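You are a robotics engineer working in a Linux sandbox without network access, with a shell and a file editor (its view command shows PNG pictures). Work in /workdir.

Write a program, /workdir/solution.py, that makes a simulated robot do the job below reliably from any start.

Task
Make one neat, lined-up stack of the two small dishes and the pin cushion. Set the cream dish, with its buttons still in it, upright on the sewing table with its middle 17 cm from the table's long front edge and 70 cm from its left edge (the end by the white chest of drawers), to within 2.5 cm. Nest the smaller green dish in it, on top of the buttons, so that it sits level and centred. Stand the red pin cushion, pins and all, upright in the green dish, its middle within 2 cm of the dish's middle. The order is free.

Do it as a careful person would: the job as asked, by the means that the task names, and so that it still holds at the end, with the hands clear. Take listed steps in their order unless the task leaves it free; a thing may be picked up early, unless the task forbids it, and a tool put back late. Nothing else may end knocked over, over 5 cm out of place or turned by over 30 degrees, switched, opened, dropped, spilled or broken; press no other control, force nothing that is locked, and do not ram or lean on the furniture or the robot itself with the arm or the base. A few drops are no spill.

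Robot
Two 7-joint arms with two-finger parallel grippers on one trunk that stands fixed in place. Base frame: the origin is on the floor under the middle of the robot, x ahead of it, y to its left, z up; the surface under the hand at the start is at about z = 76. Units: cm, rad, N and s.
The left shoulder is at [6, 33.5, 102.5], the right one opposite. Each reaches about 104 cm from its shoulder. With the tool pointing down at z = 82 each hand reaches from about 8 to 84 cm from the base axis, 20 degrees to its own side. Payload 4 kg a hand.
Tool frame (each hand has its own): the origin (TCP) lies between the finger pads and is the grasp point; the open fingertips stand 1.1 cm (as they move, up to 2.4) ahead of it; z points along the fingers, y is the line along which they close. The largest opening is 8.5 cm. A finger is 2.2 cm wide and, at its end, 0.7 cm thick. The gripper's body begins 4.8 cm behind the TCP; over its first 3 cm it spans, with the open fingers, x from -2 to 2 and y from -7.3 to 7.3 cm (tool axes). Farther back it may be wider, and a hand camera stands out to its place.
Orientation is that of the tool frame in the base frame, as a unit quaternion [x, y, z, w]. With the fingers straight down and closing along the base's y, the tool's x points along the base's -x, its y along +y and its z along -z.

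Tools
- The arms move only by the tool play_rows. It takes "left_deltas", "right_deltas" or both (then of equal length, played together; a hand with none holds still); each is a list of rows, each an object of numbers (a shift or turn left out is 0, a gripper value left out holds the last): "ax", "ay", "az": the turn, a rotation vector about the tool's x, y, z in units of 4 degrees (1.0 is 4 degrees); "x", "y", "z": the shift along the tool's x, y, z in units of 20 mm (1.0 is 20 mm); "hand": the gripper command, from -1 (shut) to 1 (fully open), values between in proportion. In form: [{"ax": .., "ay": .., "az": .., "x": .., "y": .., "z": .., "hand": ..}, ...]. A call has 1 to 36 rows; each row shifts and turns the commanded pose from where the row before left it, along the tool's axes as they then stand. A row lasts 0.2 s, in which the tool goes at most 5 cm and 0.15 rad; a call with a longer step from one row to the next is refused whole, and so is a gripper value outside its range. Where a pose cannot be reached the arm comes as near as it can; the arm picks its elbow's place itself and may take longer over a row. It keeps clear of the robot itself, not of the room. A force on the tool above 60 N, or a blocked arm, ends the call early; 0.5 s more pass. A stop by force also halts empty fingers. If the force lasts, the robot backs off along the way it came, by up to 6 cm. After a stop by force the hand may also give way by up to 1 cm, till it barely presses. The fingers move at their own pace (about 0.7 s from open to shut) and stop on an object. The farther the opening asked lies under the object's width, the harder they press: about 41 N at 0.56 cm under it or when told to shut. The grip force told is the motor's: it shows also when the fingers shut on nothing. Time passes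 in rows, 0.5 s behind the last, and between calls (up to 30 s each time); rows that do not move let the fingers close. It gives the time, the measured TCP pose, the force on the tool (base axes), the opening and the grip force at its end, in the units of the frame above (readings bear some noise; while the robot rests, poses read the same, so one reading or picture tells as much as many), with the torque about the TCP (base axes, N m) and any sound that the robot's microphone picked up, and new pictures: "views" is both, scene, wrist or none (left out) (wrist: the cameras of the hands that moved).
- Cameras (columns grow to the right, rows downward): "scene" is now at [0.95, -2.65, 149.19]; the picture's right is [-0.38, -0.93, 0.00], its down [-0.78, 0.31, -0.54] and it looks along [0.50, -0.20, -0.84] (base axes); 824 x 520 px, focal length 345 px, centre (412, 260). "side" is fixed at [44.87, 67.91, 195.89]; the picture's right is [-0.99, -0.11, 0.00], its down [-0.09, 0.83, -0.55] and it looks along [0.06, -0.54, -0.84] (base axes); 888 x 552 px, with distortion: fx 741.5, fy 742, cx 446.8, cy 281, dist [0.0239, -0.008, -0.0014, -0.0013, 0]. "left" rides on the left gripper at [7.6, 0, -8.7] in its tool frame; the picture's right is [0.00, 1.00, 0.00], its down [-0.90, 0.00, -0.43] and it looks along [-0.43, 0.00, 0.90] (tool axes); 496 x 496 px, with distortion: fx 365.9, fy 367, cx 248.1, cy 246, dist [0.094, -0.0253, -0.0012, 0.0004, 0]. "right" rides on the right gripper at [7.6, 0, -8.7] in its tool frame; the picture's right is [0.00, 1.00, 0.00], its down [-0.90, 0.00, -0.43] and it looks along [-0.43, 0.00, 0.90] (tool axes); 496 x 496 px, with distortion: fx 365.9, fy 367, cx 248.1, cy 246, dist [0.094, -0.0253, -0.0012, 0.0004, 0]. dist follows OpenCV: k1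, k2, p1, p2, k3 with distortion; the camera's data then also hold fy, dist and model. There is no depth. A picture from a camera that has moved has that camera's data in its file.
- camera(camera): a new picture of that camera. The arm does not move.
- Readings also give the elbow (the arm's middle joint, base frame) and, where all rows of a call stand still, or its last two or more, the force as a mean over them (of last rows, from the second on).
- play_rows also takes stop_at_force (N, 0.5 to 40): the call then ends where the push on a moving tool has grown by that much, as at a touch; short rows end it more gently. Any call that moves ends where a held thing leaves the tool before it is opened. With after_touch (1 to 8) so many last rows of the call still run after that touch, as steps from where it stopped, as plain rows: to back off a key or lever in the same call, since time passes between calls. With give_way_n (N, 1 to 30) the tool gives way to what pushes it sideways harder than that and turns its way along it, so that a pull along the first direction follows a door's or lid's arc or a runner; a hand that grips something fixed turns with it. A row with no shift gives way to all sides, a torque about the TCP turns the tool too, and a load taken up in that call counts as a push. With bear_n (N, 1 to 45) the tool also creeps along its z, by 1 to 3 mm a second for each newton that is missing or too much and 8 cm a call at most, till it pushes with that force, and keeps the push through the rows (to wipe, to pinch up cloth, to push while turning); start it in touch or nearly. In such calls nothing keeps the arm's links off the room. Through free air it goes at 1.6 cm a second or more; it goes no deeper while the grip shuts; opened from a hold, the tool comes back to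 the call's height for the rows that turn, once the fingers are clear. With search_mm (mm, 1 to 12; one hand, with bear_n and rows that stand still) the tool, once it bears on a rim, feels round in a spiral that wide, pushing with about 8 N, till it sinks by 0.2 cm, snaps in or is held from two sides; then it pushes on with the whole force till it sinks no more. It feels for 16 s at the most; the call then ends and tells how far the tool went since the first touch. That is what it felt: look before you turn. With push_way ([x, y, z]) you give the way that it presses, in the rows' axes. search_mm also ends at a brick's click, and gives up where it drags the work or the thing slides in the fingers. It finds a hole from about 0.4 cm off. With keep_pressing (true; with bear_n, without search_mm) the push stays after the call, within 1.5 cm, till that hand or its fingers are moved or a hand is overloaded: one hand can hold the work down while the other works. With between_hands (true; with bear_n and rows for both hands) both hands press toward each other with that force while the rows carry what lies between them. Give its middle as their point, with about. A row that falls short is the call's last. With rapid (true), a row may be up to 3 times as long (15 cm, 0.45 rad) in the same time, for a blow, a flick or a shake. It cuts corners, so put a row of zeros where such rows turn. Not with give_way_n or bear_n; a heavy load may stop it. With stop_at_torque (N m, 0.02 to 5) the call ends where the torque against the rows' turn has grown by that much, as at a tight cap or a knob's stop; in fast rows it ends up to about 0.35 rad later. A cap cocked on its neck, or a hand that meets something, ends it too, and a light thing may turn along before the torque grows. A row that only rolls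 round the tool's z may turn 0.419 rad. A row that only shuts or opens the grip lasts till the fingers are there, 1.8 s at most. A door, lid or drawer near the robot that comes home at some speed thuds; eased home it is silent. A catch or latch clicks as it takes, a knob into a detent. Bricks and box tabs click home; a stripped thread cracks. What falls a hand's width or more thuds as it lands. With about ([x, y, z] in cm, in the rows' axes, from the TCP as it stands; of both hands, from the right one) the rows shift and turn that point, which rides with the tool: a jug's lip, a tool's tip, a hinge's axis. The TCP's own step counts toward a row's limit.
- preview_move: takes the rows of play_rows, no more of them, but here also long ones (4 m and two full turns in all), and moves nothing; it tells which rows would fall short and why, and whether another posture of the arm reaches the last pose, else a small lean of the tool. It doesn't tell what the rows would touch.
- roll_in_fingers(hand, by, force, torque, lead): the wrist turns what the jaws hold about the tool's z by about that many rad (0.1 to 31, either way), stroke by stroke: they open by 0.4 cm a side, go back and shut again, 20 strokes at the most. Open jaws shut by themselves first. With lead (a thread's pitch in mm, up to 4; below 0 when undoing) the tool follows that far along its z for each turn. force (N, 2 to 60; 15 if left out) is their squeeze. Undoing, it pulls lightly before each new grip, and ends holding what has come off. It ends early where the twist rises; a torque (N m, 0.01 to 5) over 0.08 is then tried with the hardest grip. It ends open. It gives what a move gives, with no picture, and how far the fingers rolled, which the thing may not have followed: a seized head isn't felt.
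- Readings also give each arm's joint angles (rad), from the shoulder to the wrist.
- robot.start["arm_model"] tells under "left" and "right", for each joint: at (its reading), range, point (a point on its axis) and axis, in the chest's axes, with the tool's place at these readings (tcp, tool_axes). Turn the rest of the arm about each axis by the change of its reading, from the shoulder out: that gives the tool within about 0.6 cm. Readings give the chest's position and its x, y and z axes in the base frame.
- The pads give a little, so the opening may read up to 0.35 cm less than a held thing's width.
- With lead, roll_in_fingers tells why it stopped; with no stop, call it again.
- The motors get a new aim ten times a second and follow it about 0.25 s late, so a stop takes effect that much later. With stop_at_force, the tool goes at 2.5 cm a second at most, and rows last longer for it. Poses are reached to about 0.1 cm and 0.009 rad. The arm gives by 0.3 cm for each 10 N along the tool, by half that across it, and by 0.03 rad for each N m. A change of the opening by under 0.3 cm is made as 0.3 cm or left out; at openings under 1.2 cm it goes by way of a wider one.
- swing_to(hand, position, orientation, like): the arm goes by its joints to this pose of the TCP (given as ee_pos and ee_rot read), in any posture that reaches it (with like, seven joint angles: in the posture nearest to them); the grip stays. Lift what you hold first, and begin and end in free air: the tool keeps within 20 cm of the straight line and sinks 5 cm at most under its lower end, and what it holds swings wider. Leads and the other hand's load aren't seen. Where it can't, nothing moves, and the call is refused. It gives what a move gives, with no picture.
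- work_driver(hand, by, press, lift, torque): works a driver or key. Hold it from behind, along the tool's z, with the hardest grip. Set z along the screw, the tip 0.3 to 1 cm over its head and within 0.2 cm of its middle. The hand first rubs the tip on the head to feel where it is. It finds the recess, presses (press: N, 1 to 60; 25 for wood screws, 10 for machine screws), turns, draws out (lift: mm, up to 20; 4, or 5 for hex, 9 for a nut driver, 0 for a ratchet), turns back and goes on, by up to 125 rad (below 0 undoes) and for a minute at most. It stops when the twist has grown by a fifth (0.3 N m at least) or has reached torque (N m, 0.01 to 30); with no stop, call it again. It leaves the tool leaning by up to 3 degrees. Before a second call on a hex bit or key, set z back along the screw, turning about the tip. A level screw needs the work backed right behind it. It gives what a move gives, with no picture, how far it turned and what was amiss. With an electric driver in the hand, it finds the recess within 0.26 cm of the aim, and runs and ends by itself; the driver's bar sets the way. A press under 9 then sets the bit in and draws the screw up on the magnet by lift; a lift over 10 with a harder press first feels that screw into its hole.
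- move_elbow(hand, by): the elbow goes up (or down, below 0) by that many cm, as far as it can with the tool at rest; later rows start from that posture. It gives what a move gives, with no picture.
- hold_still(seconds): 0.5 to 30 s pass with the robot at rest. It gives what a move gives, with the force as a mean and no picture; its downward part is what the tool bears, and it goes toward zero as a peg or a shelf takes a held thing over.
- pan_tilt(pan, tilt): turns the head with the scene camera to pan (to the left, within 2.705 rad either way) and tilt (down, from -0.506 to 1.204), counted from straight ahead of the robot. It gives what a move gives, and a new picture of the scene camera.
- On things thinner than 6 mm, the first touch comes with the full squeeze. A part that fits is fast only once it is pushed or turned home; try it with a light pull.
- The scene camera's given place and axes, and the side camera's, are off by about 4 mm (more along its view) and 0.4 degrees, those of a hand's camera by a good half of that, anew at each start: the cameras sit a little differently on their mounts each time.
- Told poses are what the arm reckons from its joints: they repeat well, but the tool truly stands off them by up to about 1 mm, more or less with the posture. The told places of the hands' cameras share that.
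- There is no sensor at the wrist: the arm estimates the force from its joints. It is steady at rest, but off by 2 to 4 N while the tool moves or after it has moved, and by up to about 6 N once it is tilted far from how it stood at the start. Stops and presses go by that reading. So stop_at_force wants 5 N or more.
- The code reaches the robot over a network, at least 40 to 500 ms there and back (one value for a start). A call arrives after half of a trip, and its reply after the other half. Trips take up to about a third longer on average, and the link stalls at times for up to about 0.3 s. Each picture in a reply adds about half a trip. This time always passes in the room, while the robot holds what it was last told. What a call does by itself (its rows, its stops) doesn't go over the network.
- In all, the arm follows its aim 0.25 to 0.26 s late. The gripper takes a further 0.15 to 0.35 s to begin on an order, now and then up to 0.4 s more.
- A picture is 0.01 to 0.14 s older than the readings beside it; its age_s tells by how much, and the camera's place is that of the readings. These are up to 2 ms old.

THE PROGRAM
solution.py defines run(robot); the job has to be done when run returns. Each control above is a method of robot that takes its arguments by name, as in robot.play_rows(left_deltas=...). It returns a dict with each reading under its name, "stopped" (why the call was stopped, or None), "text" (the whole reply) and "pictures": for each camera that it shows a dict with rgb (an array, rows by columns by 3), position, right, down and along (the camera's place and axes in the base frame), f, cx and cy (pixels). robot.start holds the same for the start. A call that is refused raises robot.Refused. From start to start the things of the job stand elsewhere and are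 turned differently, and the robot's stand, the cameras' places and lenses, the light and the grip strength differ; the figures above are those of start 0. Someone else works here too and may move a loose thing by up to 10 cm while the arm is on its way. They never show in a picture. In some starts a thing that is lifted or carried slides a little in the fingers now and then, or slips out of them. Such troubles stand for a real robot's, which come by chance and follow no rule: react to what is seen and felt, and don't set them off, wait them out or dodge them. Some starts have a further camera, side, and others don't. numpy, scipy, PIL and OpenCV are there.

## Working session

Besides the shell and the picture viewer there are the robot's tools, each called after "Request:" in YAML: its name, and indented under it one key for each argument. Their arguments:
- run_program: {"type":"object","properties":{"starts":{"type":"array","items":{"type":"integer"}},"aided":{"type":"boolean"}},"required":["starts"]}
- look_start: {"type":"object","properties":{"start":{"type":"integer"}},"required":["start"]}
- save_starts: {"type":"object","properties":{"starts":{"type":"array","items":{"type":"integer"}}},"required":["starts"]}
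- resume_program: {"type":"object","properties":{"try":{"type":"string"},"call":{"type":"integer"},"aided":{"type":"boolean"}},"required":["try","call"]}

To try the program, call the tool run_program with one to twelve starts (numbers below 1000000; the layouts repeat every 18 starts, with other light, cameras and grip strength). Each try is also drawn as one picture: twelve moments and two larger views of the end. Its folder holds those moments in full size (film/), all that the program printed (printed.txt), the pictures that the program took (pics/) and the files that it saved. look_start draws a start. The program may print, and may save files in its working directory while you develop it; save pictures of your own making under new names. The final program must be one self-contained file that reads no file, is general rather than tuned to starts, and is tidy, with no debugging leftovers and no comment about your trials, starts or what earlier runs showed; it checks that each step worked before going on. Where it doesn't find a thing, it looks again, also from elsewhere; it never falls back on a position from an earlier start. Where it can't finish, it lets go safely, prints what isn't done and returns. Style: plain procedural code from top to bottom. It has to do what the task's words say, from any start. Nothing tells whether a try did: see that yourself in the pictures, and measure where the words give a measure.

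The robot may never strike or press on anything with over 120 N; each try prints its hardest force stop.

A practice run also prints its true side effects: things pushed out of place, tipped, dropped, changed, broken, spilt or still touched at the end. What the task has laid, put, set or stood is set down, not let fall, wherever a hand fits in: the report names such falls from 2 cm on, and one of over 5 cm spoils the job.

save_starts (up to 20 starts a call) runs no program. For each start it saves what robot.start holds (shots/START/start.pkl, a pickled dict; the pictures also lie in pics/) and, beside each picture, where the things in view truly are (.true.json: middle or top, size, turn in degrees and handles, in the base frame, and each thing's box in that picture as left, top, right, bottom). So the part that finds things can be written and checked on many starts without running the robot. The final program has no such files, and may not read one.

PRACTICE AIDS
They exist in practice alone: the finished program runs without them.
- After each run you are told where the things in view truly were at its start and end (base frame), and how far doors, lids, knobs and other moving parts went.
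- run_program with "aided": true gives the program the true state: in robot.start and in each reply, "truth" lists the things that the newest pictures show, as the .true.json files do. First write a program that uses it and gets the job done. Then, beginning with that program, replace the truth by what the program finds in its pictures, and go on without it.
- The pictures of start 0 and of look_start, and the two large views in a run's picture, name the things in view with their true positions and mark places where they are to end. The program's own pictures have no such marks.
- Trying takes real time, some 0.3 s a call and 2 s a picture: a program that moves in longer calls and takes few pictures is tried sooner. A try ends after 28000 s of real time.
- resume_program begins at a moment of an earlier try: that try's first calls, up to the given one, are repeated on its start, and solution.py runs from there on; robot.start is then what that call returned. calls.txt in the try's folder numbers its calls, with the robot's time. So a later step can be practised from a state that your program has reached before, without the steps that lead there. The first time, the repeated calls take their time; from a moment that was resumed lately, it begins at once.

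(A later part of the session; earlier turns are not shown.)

View /workdir/v/sc1.png

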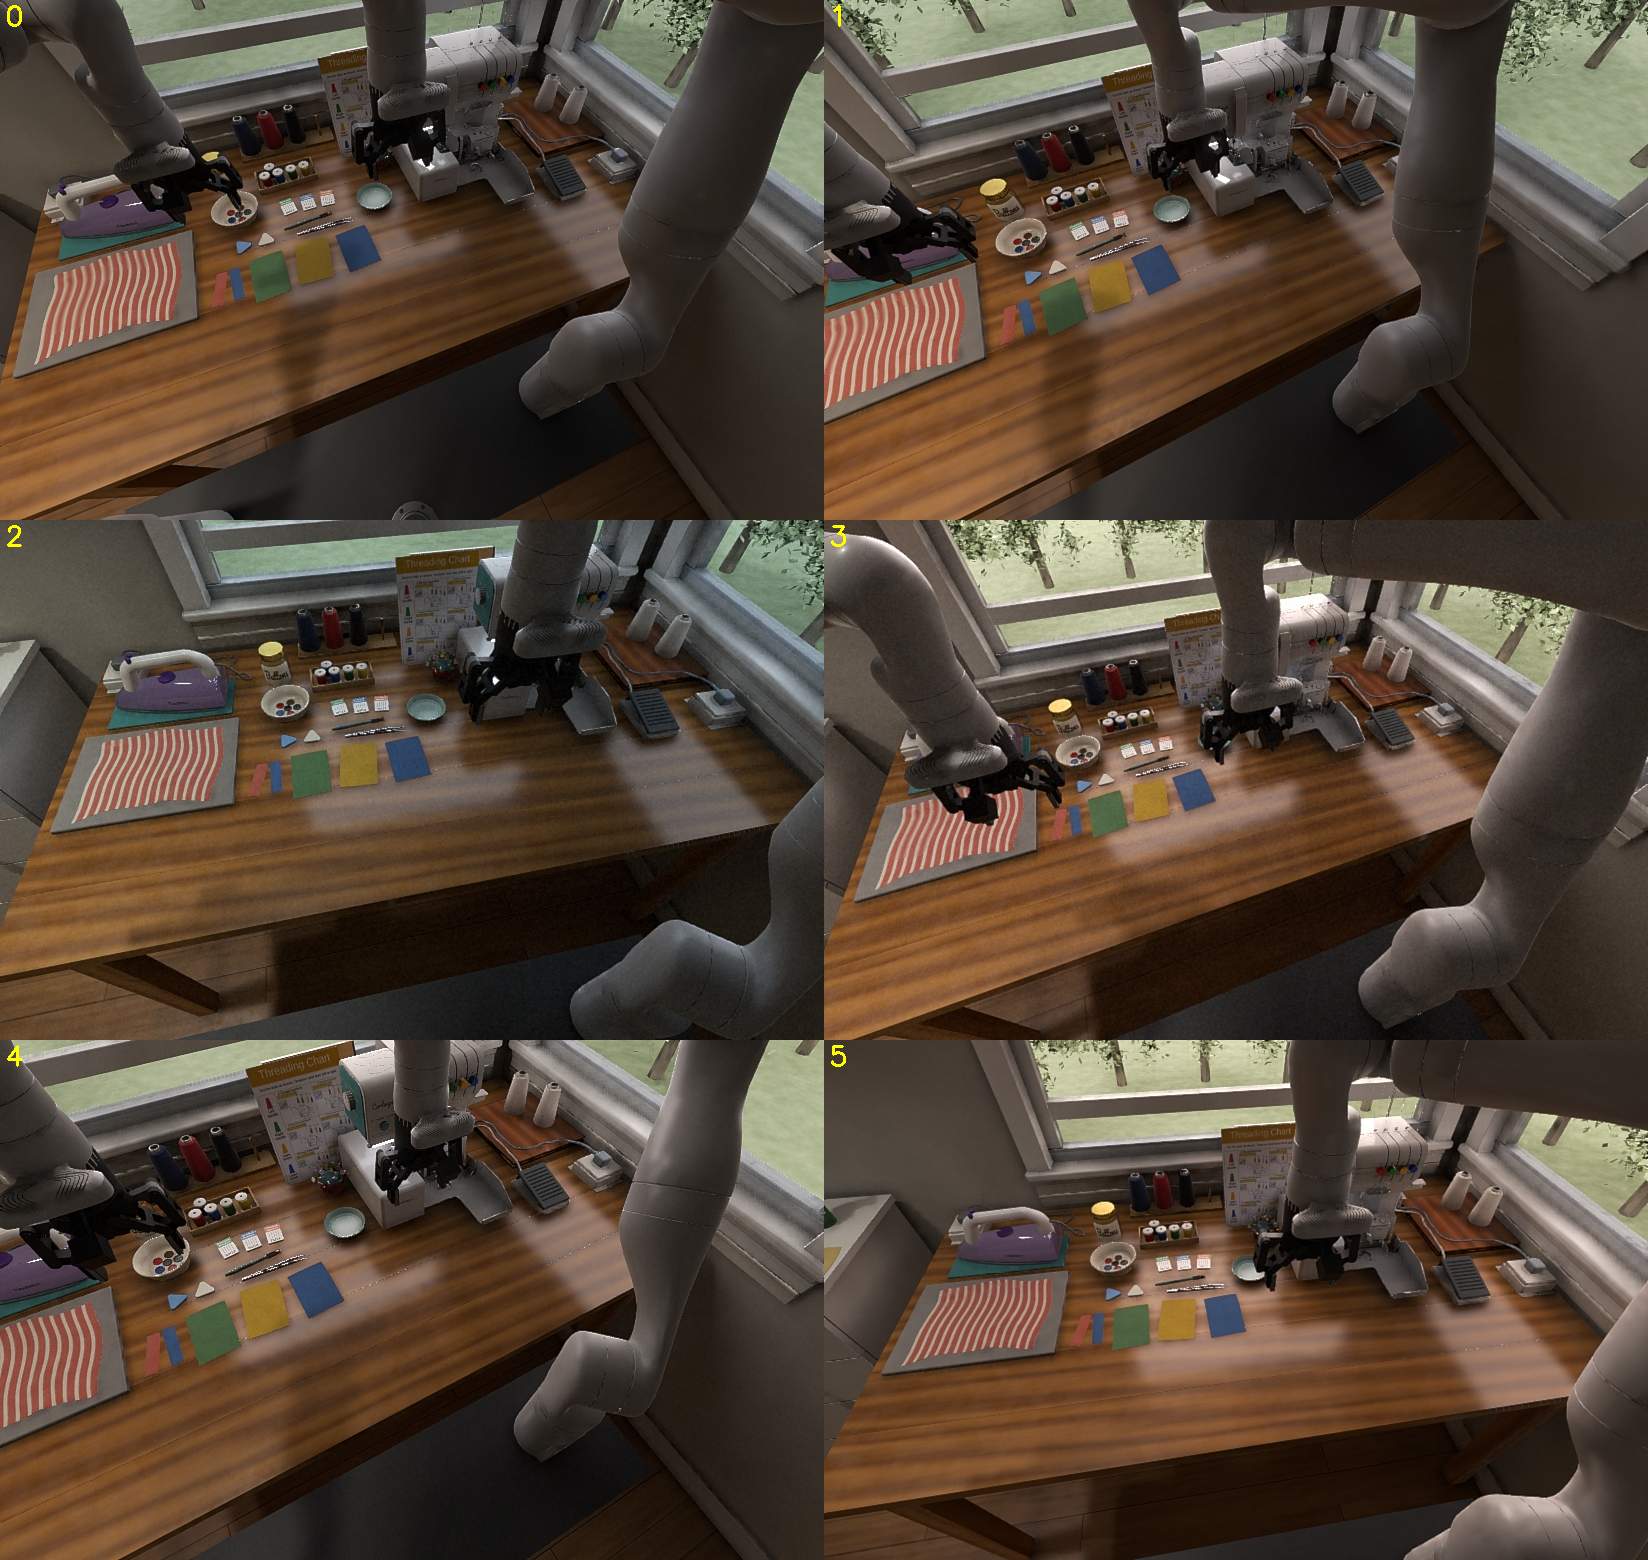

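View /workdir/v/sc2.png

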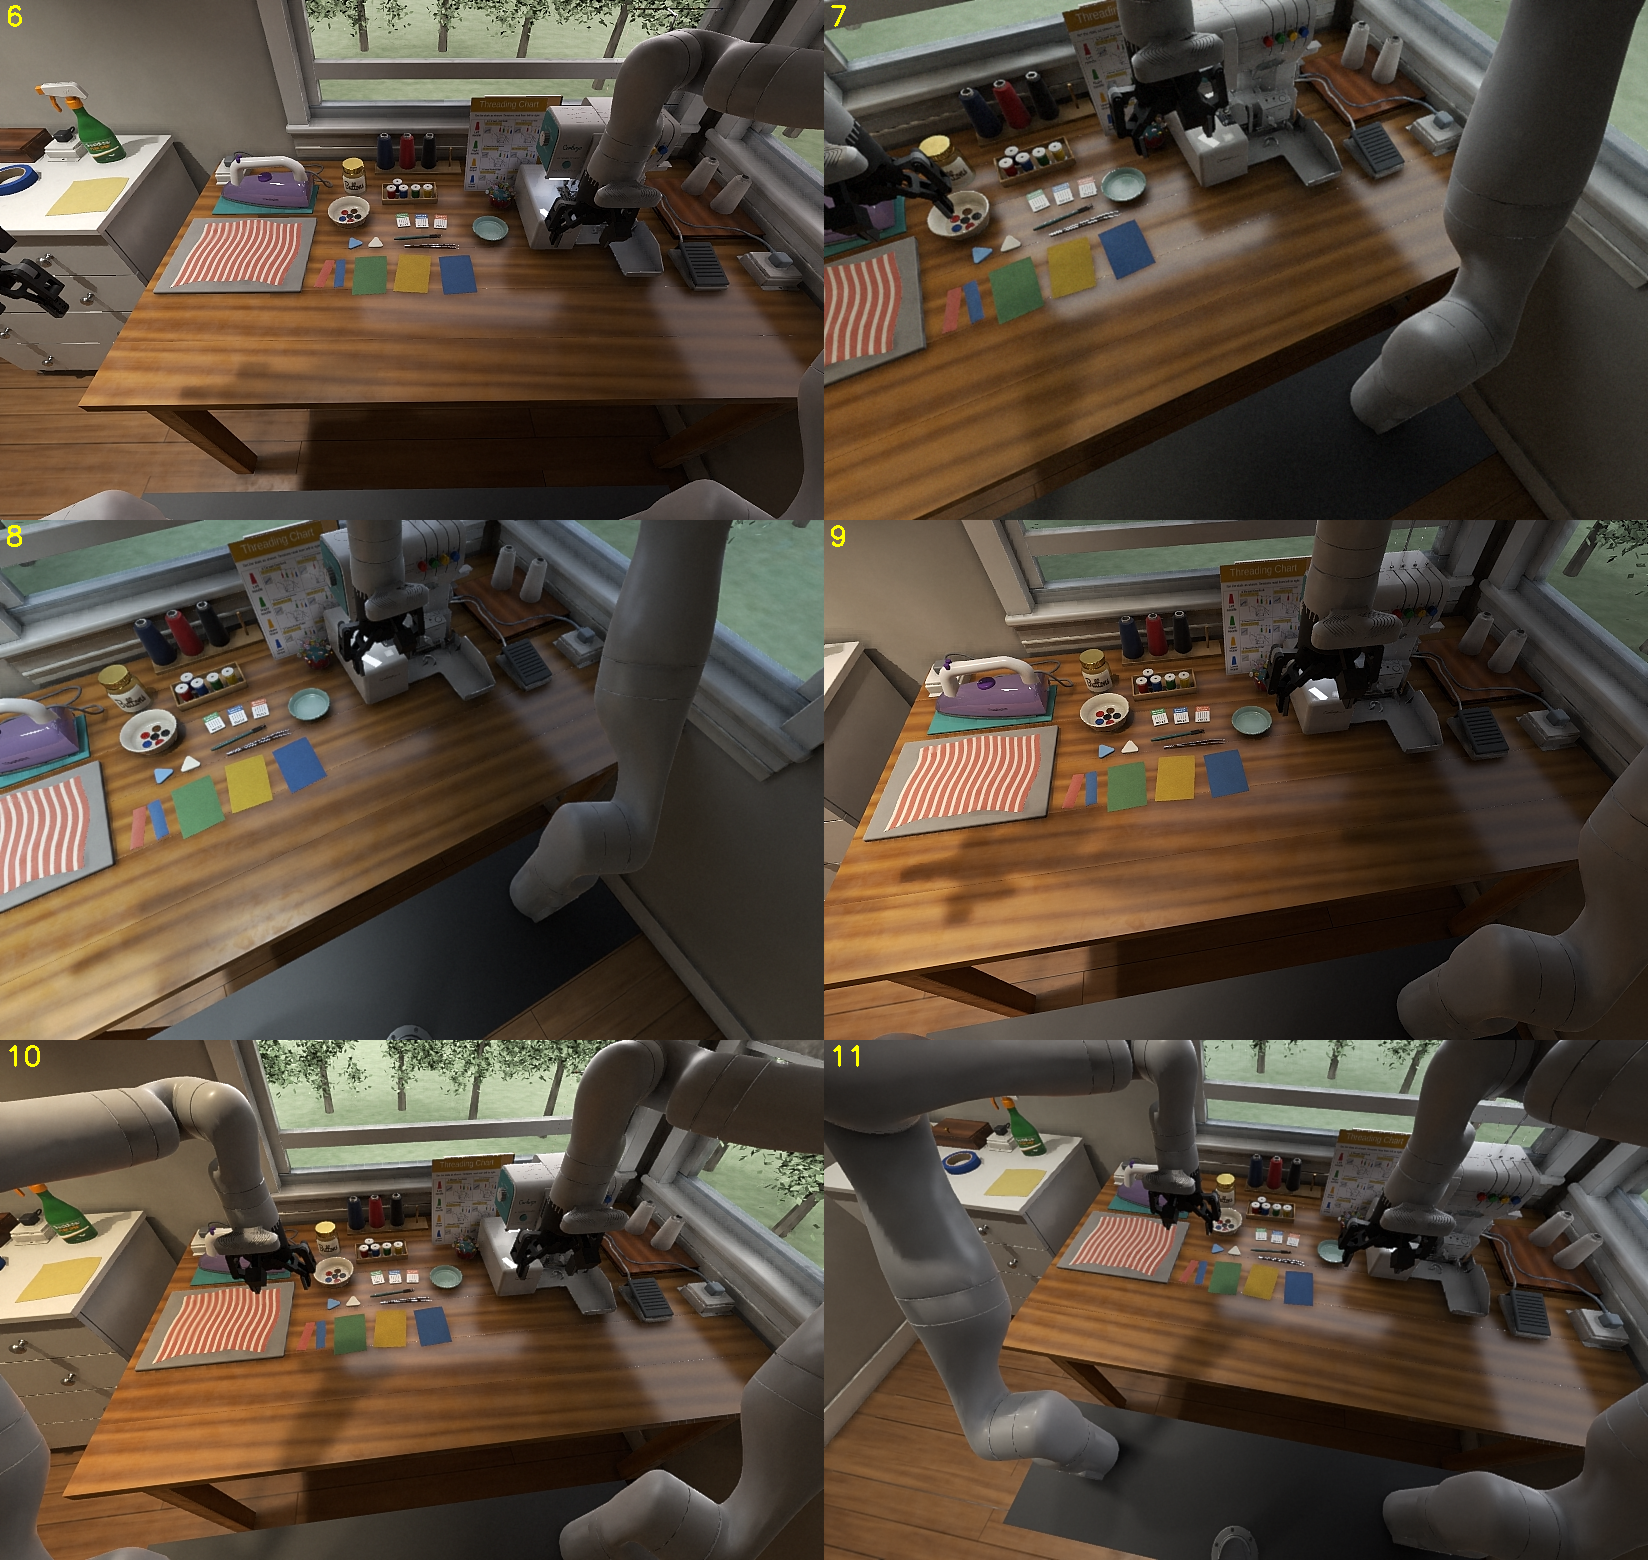

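```bash
cd /workdir; cat > crops.py <<'E'
import pickle, cv2, numpy as np, sys, json, glob
name=sys.argv[1]; out=sys.argv[2]
ims=[]
for i in range(18):
    s=pickle.load(open(f'shots/{i}/start.pkl','rb'))
    for cam in ['left','right','side']:
        for t in json.load(open(f'shots/{i}/pics/000_{cam}.true.json'))['things']:
            if t['name']==name and 'box' in t:
                l,tp,r,b=t['box']; cx=(l+r)/2; cy=(tp+b)/2; h=max(r-l,b-tp)*0.9
                if h<30: continue
                im=s['pictures'][cam]['rgb'][:,:,::-1]
                k=150/h
                c=cv2.warpAffine(im,np.array([[k,0,150-k*cx],[0,k,150-k*cy]]),(300,300),flags=cv2.INTER_CUBIC)
                c=(255*(c/255.)**0.7).astype(np.uint8)
                cv2.putText(c,f'{i} {cam}',(5,20),0,0.6,(0,255,255),1)
                ims.append(c)
ims=ims[:20]
cols=5
rows=(len(ims)+cols-1)//cols
M=np.zeros((rows*300,cols*300,3),np.uint8)
for k,im in enumerate(ims):
    M[k//cols*300:k//cols*300+300,k%cols*300:k%cols*300+300]=im
cv2.imwrite(out,M)
E
python3 crops.py "pin cushion" v/c1.png; python3 crops.py "pin dish" v/c2.png; python3 crops.py "button dish" v/c3.png
cat shots/8/pics/*.true.json | python3 -c "
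import sys,re
t=sys.stdin.read()
print(re.findall(r'\{\"name\": \"serger\".*?\}',t))"
cat shots/*/pics/*.true.json | grep -o '{"name": "\(front cover\|button pin\|wool pressing mat\|foot pressure dial\)"[^}]*}' | head -8
```

```text
['{"name": "serger", "centre": [79.5, -45.2, 100.5], "size": [43.2, 35.9, 48.9], "yaw": -90.0, "tilt": 0, "foot_top_z": [76.0, 124.9]}', '{"name": "serger", "centre": [79.5, -45.2, 100.5], "size": [43.2, 35.9, 48.9], "yaw": -90.0, "tilt": 0, "foot_top_z": [76.0, 124.9], "box": [-10, 286, 247, 505]}', '{"name": "serger", "centre": [79.5, -45.2, 100.5], "size": [43.2, 35.9, 48.9], "yaw": -90.0, "tilt": 0, "foot_top_z": [76.0, 124.9], "box": [320, 0, 467, 185]}', '{"name": "serger", "centre": [79.5, -45.2, 100.5], "size": [43.2, 35.9, 48.9], "yaw": -90.0, "tilt": 0, "foot_top_z": [76.0, 124.9], "box": [120, -1, 335, 284]}']
{"name": "foot pressure dial", "centre": [75.8, -29.3, 101.8], "handles": [[75.8, -29.2, 101.8]], "moves": "turns", "axis": [0.0, -1.0, 0.0], "pivot": [75.8, -30.0, 101.8], "now": -0.0, "shut_open": [-60.0, 60.0]}
{"name": "foot pressure dial", "centre": [75.8, -29.3, 101.8], "handles": [[75.8, -29.2, 101.8]], "moves": "turns", "axis": [0.0, -1.0, 0.0], "pivot": [75.8, -30.0, 101.8], "now": -0.0, "shut_open": [-60.0, 60.0]}
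{"name": "foot pressure dial", "centre": [75.8, -29.3, 101.8], "handles": [[75.8, -29.2, 101.8]], "moves": "turns", "axis": [0.0, -1.0, 0.0], "pivot": [75.8, -30.0, 101.8], "now": -0.0, "shut_open": [-60.0, 60.0]}
{"name": "foot pressure dial", "centre": [75.8, -29.3, 101.8], "handles": [[75.8, -29.2, 101.8]], "moves": "turns", "axis": [0.0, -1.0, 0.0], "pivot": [75.8, -30.0, 101.8], "now": -0.0, "shut_open": [-60.0, 60.0], "box": [292, 172, 309, 189]}
{"name": "foot pressure dial", "centre": [80.8, -34.3, 101.8], "handles": [[80.8, -34.2, 101.8]], "moves": "turns", "axis": [0.0, -1.0, 0.0], "pivot": [80.8, -35.0, 101.8], "now": -0.0, "shut_open": [-60.0, 60.0]}
{"name": "foot pressure dial", "centre": [80.8, -34.3, 101.8], "handles": [[80.8, -34.2, 101.8]], "moves": "turns", "axis": [0.0, -1.0, 0.0], "pivot": [80.8, -35.0, 101.8], "now": -0.0, "shut_open": [-60.0, 60.0]}
{"name": "foot pressure dial", "centre": [80.8, -34.3, 101.8], "handles": [[80.8, -34.2, 101.8]], "moves": "turns", "axis": [0.0, -1.0, 0.0], "pivot": [80.8, -35.0, 101.8], "now": -0.0, "shut_open": [-60.0, 60.0], "box": [497, 147, 507, 162]}
{"name": "foot pressure dial", "centre": [80.8, -34.3, 101.8], "handles": [[80.8, -34.2, 101.8]], "moves": "turns", "axis": [0.0, -1.0, 0.0], "pivot": [80.8, -35.0, 101.8], "now": -0.0, "shut_open": [-60.0, 60.0], "box": [238, 222, 262, 241]}
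```

View /workdir/v/c1.png

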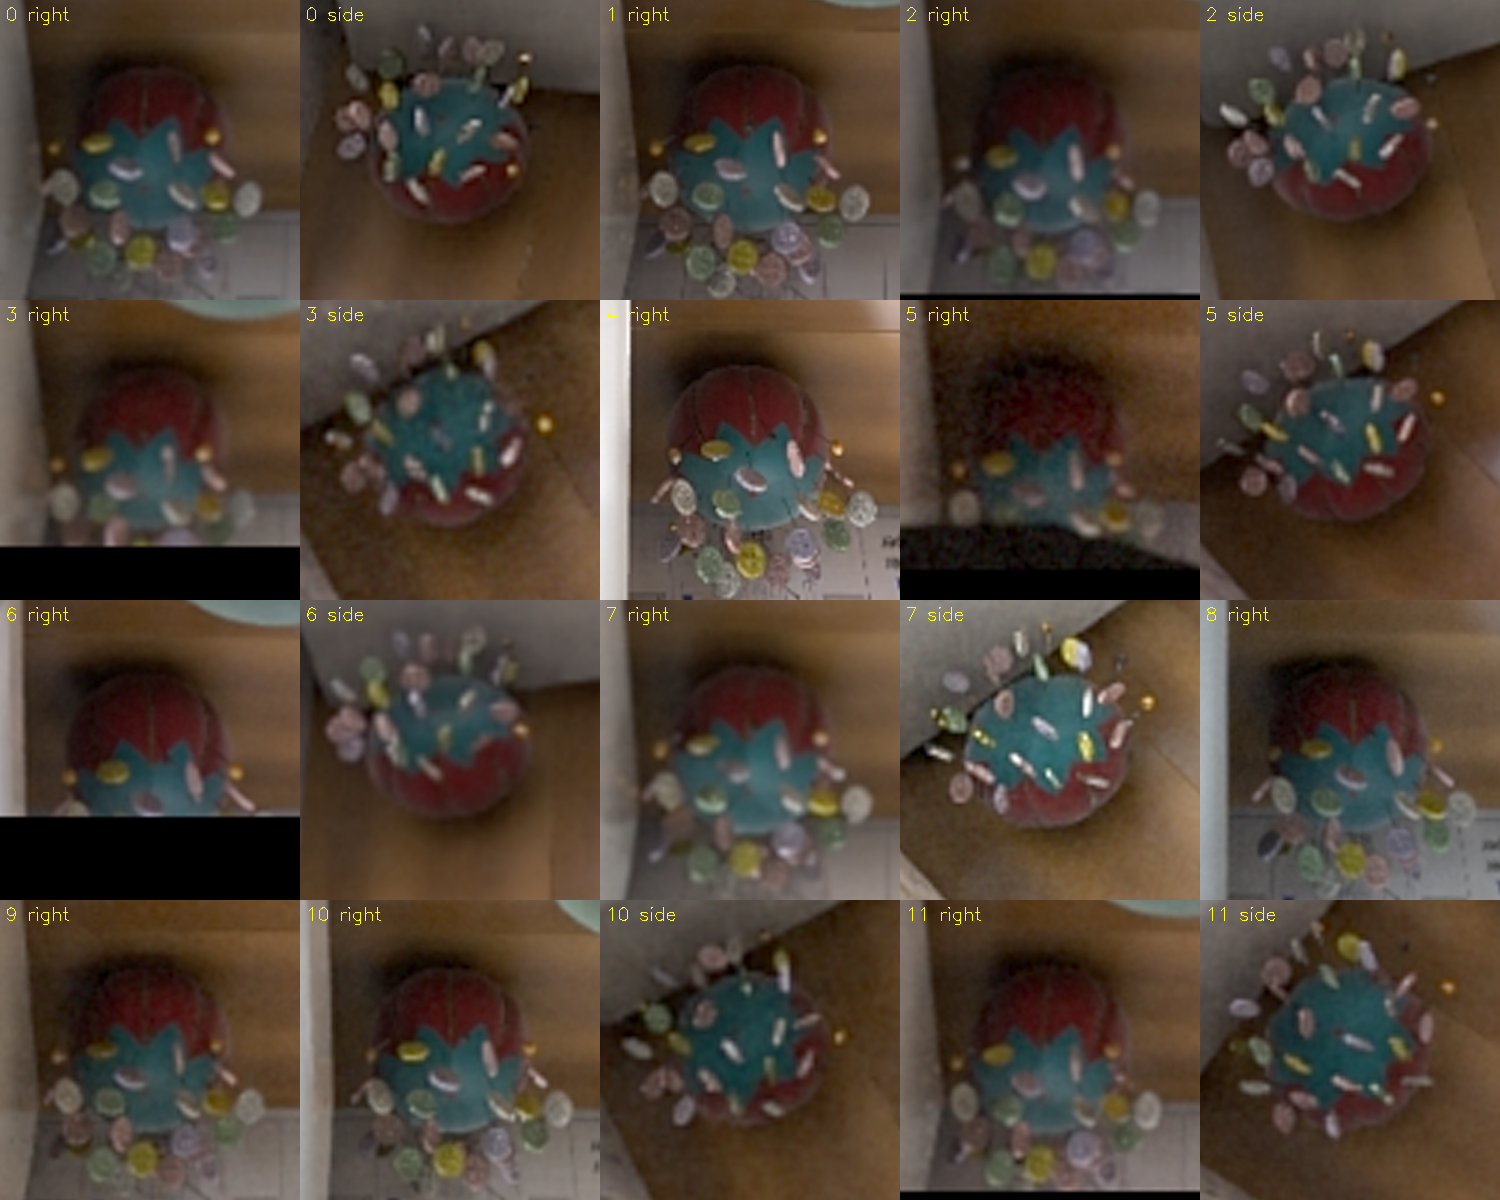

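View /workdir/v/c3.png

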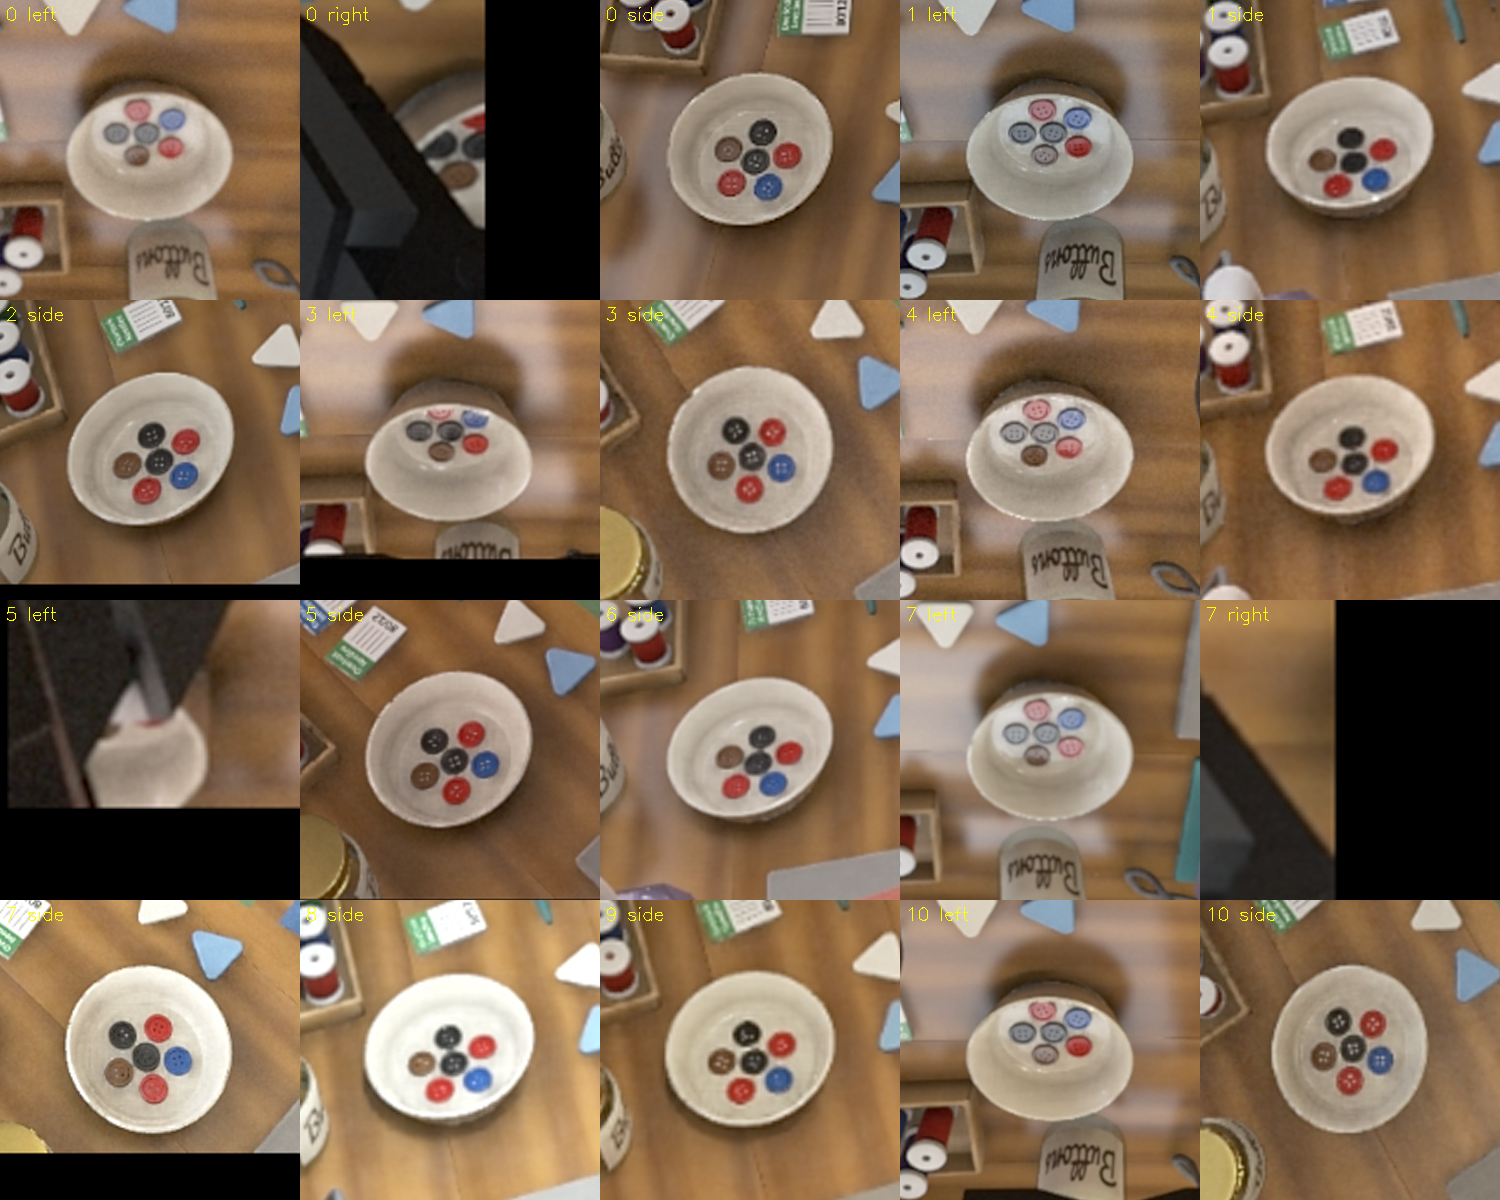

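```bash
cd /workdir; cat shots/*/pics/*.true.json | grep -o '{"name": "\(front cover\|button pin\|wool pressing mat\)"[^}]*}' | head -8;  cat shots/*/pics/*.true.json | grep -o '{"name": "[^"]*"' | sort | uniq -c; python3 -c "
import pickle
for i in range(18):
    s=pickle.load(open(f'shots/{i}/start.pkl','rb'))
    print(i,[(c,p['f'],p['rgb'].shape[:2]) for c,p in s['pictures'].items()], s['pictures']['side']['position'], s['pictures']['scene']['position'], s['left_ee_rot'], s['left_joint angles'])
"
```

```text
{"name": "button pin", "centre": [84.2, -28.7, 80.4], "size": [1.2, 0.2, 4.8], "yaw": -103.0, "tilt": 24, "foot_top_z": [78.0, 82.7]}
{"name": "button pin", "centre": [84.3, -27.4, 79.6], "size": [1.2, 0.2, 4.8], "yaw": -175.0, "tilt": 30, "foot_top_z": [77.2, 81.9]}
{"name": "button pin", "centre": [84.2, -28.7, 80.4], "size": [1.2, 0.2, 4.8], "yaw": -103.0, "tilt": 24, "foot_top_z": [78.0, 82.7], "box": [192, 446, 202, 459]}
{"name": "button pin", "centre": [84.3, -27.4, 79.6], "size": [1.2, 0.2, 4.8], "yaw": -175.0, "tilt": 30, "foot_top_z": [77.2, 81.9], "box": [211, 442, 214, 454]}
{"name": "button pin", "centre": [84.2, -28.7, 80.4], "size": [1.2, 0.2, 4.8], "yaw": -103.0, "tilt": 24, "foot_top_z": [78.0, 82.7]}
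{"name": "button pin", "centre": [84.3, -27.4, 79.6], "size": [1.2, 0.2, 4.8], "yaw": -175.0, "tilt": 30, "foot_top_z": [77.2, 81.9]}
{"name": "button pin", "centre": [84.2, -28.7, 80.4], "size": [1.2, 0.2, 4.8], "yaw": -103.0, "tilt": 24, "foot_top_z": [78.0, 82.7]}
{"name": "button pin", "centre": [84.3, -27.4, 79.6], "size": [1.2, 0.2, 4.8], "yaw": -175.0, "tilt": 30, "foot_top_z": [77.2, 81.9]}
     20 {"name": "blue tension dial"
     72 {"name": "button dish"
      8 {"name": "button pin"
     24 {"name": "button"
     72 {"name": "fabric offcut"
     28 {"name": "feed dog"
     52 {"name": "foot pressure dial"
      4 {"name": "front cover"
     40 {"name": "green tension dial"
     40 {"name": "jersey swatch"
     16 {"name": "lint brush"
     36 {"name": "needle air button"
     40 {"name": "needle bar"
     72 {"name": "pin cushion"
     72 {"name": "pin dish"
     32 {"name": "pink thread"
     32 {"name": "presser foot"
     48 {"name": "red tension dial"
      4 {"name": "serger"
     72 {"name": "sewing table"
      8 {"name": "striped fabric"
     72 {"name": "tailors chalk"
     16 {"name": "tweezer leg"
     20 {"name": "tweezers"
      8 {"name": "white thread tail"
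      4 {"name": "wool pressing mat"
    100 {"name": "woven swatch"
     20 {"name": "yellow tension dial"
0 [('scene', 344.9, (520, 824)), ('right', 365.9, (496, 496)), ('left', 365.9, (496, 496)), ('side', 741.5, (552, 888))] [ 44.87  67.91 195.89] [  0.95  -2.65 149.19] [-0.001, 1.0, 0.0, 0.0] [-0.01, 0.515, -0.613, 1.307, 0.29, 1.407, 2.553]
1 [('scene', 357.6, (520, 824)), ('right', 365.9, (496, 496)), ('left', 365.9, (496, 496)), ('side', 741.5, (552, 888))] [ 74.84 117.43 195.79] [  0.96  -3.33 149.53] [0.001, 1.0, 0.0, 0.001] [-0.227, 0.407, -0.67, 1.454, 0.255, 1.368, 2.688]
2 [('scene', 409.3, (520, 824)), ('right', 365.9, (496, 496)), ('left', 365.9, (496, 496)), ('side', 733.1, (552, 888))] [ 77.81  71.42 178.04] [  1.78  -1.49 149.75] [0.001, 1.0, 0.001, 0.0] [-0.45, 0.08, 0.236, 1.559, -0.017, 1.504, -2.454]
3 [('scene', 358.7, (520, 824)), ('right', 365.9, (496, 496)), ('left', 365.9, (496, 496)), ('side', 711.0, (552, 888))] [ 98.01  45.45 203.92] [  1.75  -2.78 150.22] [0.001, 1.0, 0.0, 0.002] [-0.075, 0.304, -0.689, 1.482, 0.195, 1.422, 2.524]
4 [('scene', 401.3, (520, 824)), ('right', 365.9, (496, 496)), ('left', 365.9, (496, 496)), ('side', 741.5, (552, 888))] [ 70.41 111.75 204.67] [  0.61  -3.32 149.16] [-0.001, 1.0, 0.0, -0.001] [0.134, 0.342, -0.532, 1.333, 0.169, 1.513, 2.489]
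5 [('scene', 391.9, (520, 824)), ('right', 365.9, (496, 496)), ('left', 365.9, (496, 496)), ('side', 692.8, (552, 888))] [105.08  64.23 176.6 ] [  2.29  -1.25 150.41] [-0.001, 1.0, -0.001, 0.001] [-0.59, 0.079, 0.15, 1.552, -0.014, 1.511, -2.403]
6 [('scene', 372.6, (520, 824)), ('right', 365.9, (496, 496)), ('left', 365.9, (496, 496)), ('side', 661.3, (552, 888))] [ 65.73  79.06 169.15] [ 2.3500e+00 -1.4000e-01  1.5035e+02] [0.0, 1.0, 0.0, 0.0] [-0.438, 0.103, 0.251, 1.723, -0.026, 1.319, -2.447]
7 [('scene', 416.5, (520, 824)), ('right', 365.9, (496, 496)), ('left', 365.9, (496, 496)), ('side', 631.7, (552, 888))] [ 98.35  40.14 164.47] [  0.65  -2.91 149.01] [0.001, 1.0, 0.0, 0.0] [-0.332, 0.513, -0.955, 1.414, 0.415, 1.426, 2.522]
8 [('scene', 384.4, (520, 824)), ('right', 365.9, (496, 496)), ('left', 365.9, (496, 496)), ('side', 741.5, (552, 888))] [ 75.6  102.41 193.91] [  0.38  -3.22 148.89] [0.001, 1.0, 0.0, 0.0] [-0.813, 0.086, -0.019, 1.6, 0.002, 1.456, -2.347]
9 [('scene', 405.8, (520, 824)), ('right', 365.9, (496, 496)), ('left', 365.9, (496, 496)), ('side', 682.2, (552, 888))] [ 79.65  87.34 215.24] [  1.78  -1.19 149.69] [-0.001, 1.0, 0.0, 0.0] [-0.375, 0.428, 0.538, 1.388, -0.218, 1.386, -2.231]
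10 [('scene', 341.7, (520, 824)), ('right', 365.9, (496, 496)), ('left', 365.9, (496, 496)), ('side', 509.6, (552, 888))] [ 75.65  22.98 180.98] [  2.28  -0.95 150.34] [0.0, 1.0, 0.0, 0.0] [-0.19, 0.527, -0.836, 1.356, 0.387, 1.424, 2.51]
11 [('scene', 307.7, (520, 824)), ('right', 365.9, (496, 496)), ('left', 365.9, (496, 496)), ('side', 643.3, (552, 888))] [102.55  13.52 178.94] [  1.55   1.3  149.41] [0.0, 1.0, 0.0, 0.001] [-0.26, 0.517, -0.874, 1.412, 0.394, 1.393, 2.524]
12 [('scene', 406.1, (520, 824)), ('right', 365.9, (496, 496)), ('left', 365.9, (496, 496)), ('side', 741.5, (552, 888))] [ 78.55 151.46 189.84] [1.5100e+00 2.0000e-02 1.4924e+02] [0.001, 1.0, 0.0, 0.001] [-0.41, 0.098, 0.281, 1.717, -0.028, 1.328, -2.445]
13 [('scene', 393.6, (520, 824)), ('right', 365.9, (496, 496)), ('left', 365.9, (496, 496)), ('side', 734.7, (552, 888))] [ 98.44  58.32 199.55] [  1.36  -2.65 149.65] [0.0, 1.0, 0.0, 0.0] [-0.176, 0.412, -0.595, 1.496, 0.234, 1.306, 2.698]
14 [('scene', 322.5, (520, 824)), ('right', 365.9, (496, 496)), ('left', 365.9, (496, 496)), ('side', 639.8, (552, 888))] [ 19.35  35.23 168.24] [  1.32  -1.26 149.16] [0.0, 1.0, 0.0, 0.0] [-0.023, 0.572, -0.73, 1.264, 0.374, 1.438, 2.468]
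15 [('scene', 339.9, (520, 824)), ('right', 365.9, (496, 496)), ('left', 365.9, (496, 496)), ('side', 741.5, (552, 888))] [ 97.99  98.   201.27] [  0.98  -1.98 148.98] [0.0, 1.0, 0.0, 0.0] [-0.456, 0.414, 0.391, 1.384, -0.155, 1.375, -2.295]
16 [('scene', 394.3, (520, 824)), ('right', 365.9, (496, 496)), ('left', 365.9, (496, 496)), ('side', 702.9, (552, 888))] [ 94.97  80.3  154.91] [  2.01   0.94 149.95] [-0.003, 1.0, -0.002, 0.001] [-0.567, 0.099, 0.175, 1.716, -0.021, 1.33, -2.402]
17 [('scene', 370.8, (520, 824)), ('right', 365.9, (496, 496)), ('left', 365.9, (496, 496)), ('side', 729.1, (552, 888))] [101.1   60.2  194.55] [  1.38  -1.94 149.39] [-0.002, 1.0, 0.001, -0.002] [-0.195, 0.52, -0.831, 1.351, 0.379, 1.438, 2.517]
```

```bash
cd /workdir; mkdir -p dev
cat > dev/base.py <<'E'
import pickle
import cv2
import numpy as np
from scipy.spatial.transform import Rotation as Rot

def unit(v):
    v = np.asarray(v, float)
    return v / np.linalg.norm(v)

def frame(z, y):
    z = unit(z); y = unit(np.asarray(y, float) - np.dot(y, z) * z)
    return np.column_stack([np.cross(y, z), y, z])

def pose(r, hand):
    return np.array(r[hand + '_ee_pos'], float), Rot.from_quat(r[hand + '_ee_rot']).as_matrix()

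def rows_between(p0, R0, p1, R1, step=4.0, turn=0.13):
    rv = Rot.from_matrix(R0.T @ R1).as_rotvec()
    n = max(1, int(np.ceil(max(np.linalg.norm(p1 - p0) / step, np.linalg.norm(rv) / turn))))
    rows = []
    for i in range(n):
        R = R0 @ Rot.from_rotvec(rv * i / n).as_matrix()
        d = R.T @ (p1 - p0) / n / 2.0
        a = np.degrees(rv / n) / 4.0
        rows.append(dict(x=float(d[0]), y=float(d[1]), z=float(d[2]), ax=float(a[0]), ay=float(a[1]), az=float(a[2])))
    return rows

S = {}
LOG = []
def note(r, tag=''):
    S['r'] = r
    if r.get('pictures'):
        LOG.append((tag, r))
        pickle.dump(LOG, open('log.pkl', 'wb'))
    return r

def move(robot, hand, p, R, step=4.0, grip=None, views=None, tag='', **kw):
    p0, R0 = pose(S['r'], hand)
    rows = rows_between(p0, R0, np.array(p, float), R, step)
    if grip is not None:
        rows[0]['hand'] = grip
    while rows:
        part, rows = rows[:36], rows[36:]
        k = dict(kw)
        if views and not rows: k['views'] = views
        r = note(robot.play_rows(**{hand + '_deltas': part}, **k), tag)
        if r['stopped']: break
    p1, R1 = pose(r, hand)
    print(tag, hand, 'to', np.round(p, 2), 'err', np.round(p1 - p, 2), 'rot', round(np.degrees(Rot.from_matrix(R1.T @ R).magnitude()), 2), 'F', r[hand + '_contact_force'], 'gap', r[hand + '_finger_gap'], r[hand + '_gripper_force'], r['stopped'], 'q', r[hand + '_joint angles'], 't', r['clock'])
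    return r

def aim(tilt, yaw, roll=0):
    """tool leaning forward by tilt (deg) toward heading yaw, rolled round its z."""
    return (Rot.from_euler('z', yaw, degrees=True) * Rot.from_euler('y', 180 - tilt, degrees=True) * Rot.from_euler('z', roll, degrees=True)).as_matrix()

CAM = np.array([7.6, 0, -8.7]); LOOK = unit([-0.4295, 0, 0.9031])
def view_pose(target, dist, R):
    return np.array(target, float) - R @ LOOK * dist - R @ CAM

def snap(robot, cam, tag=''):
    return note(robot.camera(camera=cam), tag)
E
cat > dev/e1.py <<'E'
def run(robot):
    note(robot.start, 'start')
    T = {t['name']: t for t in robot.start['truth']}
    C = np.array(T['button dish']['centre']); G = np.array(T['pin dish']['centre']); P = np.array(T['pin cushion']['centre'])
    for tag, tgt, d, R in [('cream top', C, 27, aim(-25, 0)), ('cream 25', C, 25, aim(0, 0)), ('cream 60', C, 24, aim(35, 0)), ('cream 75', C + [0, 0, 2], 28, aim(48, 0)),
                      ('left edge', [35, 70, 76], 38, aim(0, 0)), ('front edge', [21, 55, 76], 38, aim(-25, 0))]:
        if tag == 'left edge':
            p, R0 = pose(S['r'], 'left'); move(robot, 'left', p + [0, 0, 20], R0)
        move(robot, 'left', view_pose(tgt, d, R), R)
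        r = snap(robot, 'left', tag)
    print(r['text'])
    r = note(robot.pan_tilt(pan=0.0, tilt=0.9), 'pan')
    print(r['text'])
    for tag, tgt, d, R in [('green 25', G, 30, aim(0, 0)), ('green 15', G, 22, aim(-10, -15)), ('green 60', G, 22, aim(35, -20)), ('green 75', G + [0, 0, 2], 26, aim(48, -30)),
                        ('cush a', P, 26, aim(40, -45)), ('cush b', P, 22, aim(30, -30)), ('cush c', P, 30, aim(15, -10)), ('cush d', P, 28, aim(15, -60)), ('cush e', P+[0,0,6], 45, aim(35, -30))]:
        move(robot, 'right', view_pose(tgt, d, R), R)
        r = snap(robot, 'right', tag)
    snap(robot, 'side', 'side')
    print(r['text'])
E
cat dev/base.py dev/e1.py > solution.py; python3 -c "
exec(open('solution.py').read())
C=np.array([76,19,77.8]);G=np.array([67.9,-17.4,77.1]);P=np.array([81.4,-23.5,78.3])
print(aim(0,0).round(2)); print(aim(30,0).round(2))
for tag, tgt, d, R in [('cream top', C, 27, aim(-25, 0)), ('cream 25', C, 25, aim(0, 0)), ('cream 60', C, 24, aim(35, 0)), ('cream 75', C + [0, 0, 2], 28, aim(48, 0)),('green 25', G, 30, aim(0, 0)), ('green 15', G, 22, aim(-10, -15)), ('green 60', G, 22, aim(35, -20)), ('green 75', G + [0, 0, 2], 26, aim(48, -30)),('cush a', P, 26, aim(40, -45)), ('cush b', P, 22, aim(30, -30)), ('cush c', P, 30, aim(15, -10)), ('cush d', P, 28, aim(15, -60)), ('cush e', P+[0,0,6], 45, aim(35, -30))]:
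    print(tag, view_pose(tgt,d,R).round(1))
"
```

```text
[[-1.  0.  0.]
 [ 0.  1.  0.]
 [-0.  0. -1.]]
[[-0.87  0.    0.5 ]
 [ 0.    1.    0.  ]
 [-0.5   0.   -0.87]]
cream top [79.  19.  93.7]
cream 25 [72.9 19.  91.7]
cream 60 [66.3 19.  86.9]
cream 75 [60.7 19.  87.6]
green 25 [ 62.6 -17.4  95.5]
green 15 [ 68.  -17.4  88.4]
green 60 [ 60.5 -14.7  85.2]
green 75 [ 56.3 -10.7  86.3]
cush a [ 72.8 -14.9  87.3]
cush b [ 75.2 -19.9  87. ]
cush c [ 71.7 -21.8  94.7]
cush d [ 77.1 -16.1  93.2]
cush e [ 57.2  -9.5 103.7]
```

Request:
run_program:
  starts: [0]
  aided: true

```text
start 0: the program crashed; ended at 2 s after 2 calls; force stops 0; side effects: none; picture: runs/002_start0/film.png
truly, at the start (base frame, cm): button dish middle [76.0, 19.0, 77.8], turned -90.0 degrees; sewing table top [33.5, -40.0, 76.0], turned -90.0 degrees; pin dish middle [67.9, -17.4, 77.1], turned 172.0 degrees; pin cushion middle [81.4, -23.5, 78.3], turned -90.0 degrees; jersey swatch middle [54.0, 14.4, 76.0], its own corners [[47.5, 18.5, 76.0], [47.9, 10.0, 76.0], [60.4, 10.3, 76.0], [60.0, 18.8, 76.0]], 100% lying open; fabric offcut middle [54.5, 22.2, 76.1], its own corners [[49.7, 23.2, 76.1], [50.1, 20.8, 76.1], [59.3, 21.3, 76.1], [58.8, 23.8, 76.1]], 100% lying open; fabric offcut middle [54.4, 26.1, 76.1], its own corners [[50.0, 28.3, 76.1], [49.8, 25.8, 76.1], [58.8, 24.0, 76.1], [59.0, 26.5, 76.1]], 100% lying open; tailors chalk middle [65.3, 13.5, 76.3], turned -90.0 degrees; tailors chalk middle [65.3, 19.6, 76.3], turned -60.0 degrees; woven swatch middle [54.5, 3.4, 76.1], its own corners [[48.6, 8.3, 76.1], [47.9, -0.1, 76.1], [60.3, -1.5, 76.1], [61.0, 6.9, 76.1]], 100% lying open; tweezers middle [63.8, -2.0, 76.4], turned -90.0 degrees; needle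 air button middle [69.6, -34.0, 98.3], slid to -0.0 (shut 0.0, open 0.3); tweezer leg middle [63.2, -1.2, 76.4], turned to -0.0 degrees (shut 0.0, open 5.0); lint brush middle [67.1, 1.8, 76.5], turned -85.0 degrees; button middle [73.8, 18.3, 76.9], turned 110.0 degrees; button middle [74.6, 20.9, 76.9], turned 60.0 degrees
truly, at the end (base frame, cm): button dish middle [76.0, 19.0, 77.8], turned -90.0 degrees; sewing table top [33.5, -40.0, 76.0], turned -90.0 degrees; pin dish middle [67.9, -17.4, 77.1], turned 172.0 degrees; pin cushion middle [81.4, -23.5, 78.3], turned -90.0 degrees; tailors chalk middle [65.3, 19.6, 76.3], turned -60.0 degrees; tailors chalk middle [65.3, 13.5, 76.3], turned -90.0 degrees; button middle [73.8, 18.3, 76.9], turned 110.0 degrees; button middle [74.6, 20.9, 76.9], turned 60.0 degrees; button middle [76.0, 16.6, 76.9], turned -90.0 degrees; button middle [76.0, 19.0, 76.9], turned 160.0 degrees; button middle [77.4, 20.9, 76.9], turned 10.0 degrees; button middle [78.2, 18.3, 76.9], turned -40.0 degrees; fabric offcut middle [54.5, 22.2, 76.1], its own corners [[49.7, 23.2, 76.1], [50.1, 20.8, 76.1], [59.3, 21.3, 76.1], [58.8, 23.8, 76.1]], 100% lying open; jersey swatch middle [54.0, 14.4, 76.0], its own corners [[47.5, 18.5, 76.0], [47.9, 10.0, 76.0], [60.4, 10.3, 76.0], [60.0, 18.8, 76.0]], 100% lying open; needle pack middle [74.3, 6.0, 76.3], turned -82.0 degrees; fabric offcut middle [54.4, 26.1, 76.1], its own corners [[50.0, 28.3, 76.1], [49.8, 25.8, 76.1], [58.8, 24.0, 76.1], [59.0, 26.5, 76.1]], 100% lying open
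truly, parts that move: needle air button slides from 0 (shut) to 3 (open) mm: -0 at the start, -0 to -0 on the way, -0 at the end; tweezer leg turns from 0 (shut) to 5 (open) degrees: -0 at the start, -0 to -0 on the way, -0 at the end
 left to [79.01 19.   93.7 ] err [-13.13  -1.39   4.67] rot 12.37 F [0.1, -0.6, 2.1] gap 8.51 0.0 None q [0.187, 1.145, -0.49, 0.183, 0.391, 2.044, 2.838] t 2.0
Traceback (most recent call last):
  File "solution.py", line 70, in run
    move(robot, 'left', view_pose(tgt, d, R), R)
    ~~~~^^^^^^^^^^^^^^^^^^^^^^^^^^^^^^^^^^^^^^^^
  File "solution.py", line 38, in move
    p0, R0 = pose(S['r'], hand)
             ~~~~^^^^^^^^^^^^^^
  File "solution.py", line 15, in pose
    return np.array(r[hand + '_ee_pos'], float), Rot.from_quat(r[hand + '_ee_rot']).as_matrix()
                    ~^^^^^^^^^^^^^^^^^^
KeyError: 'left_ee_pos'
```

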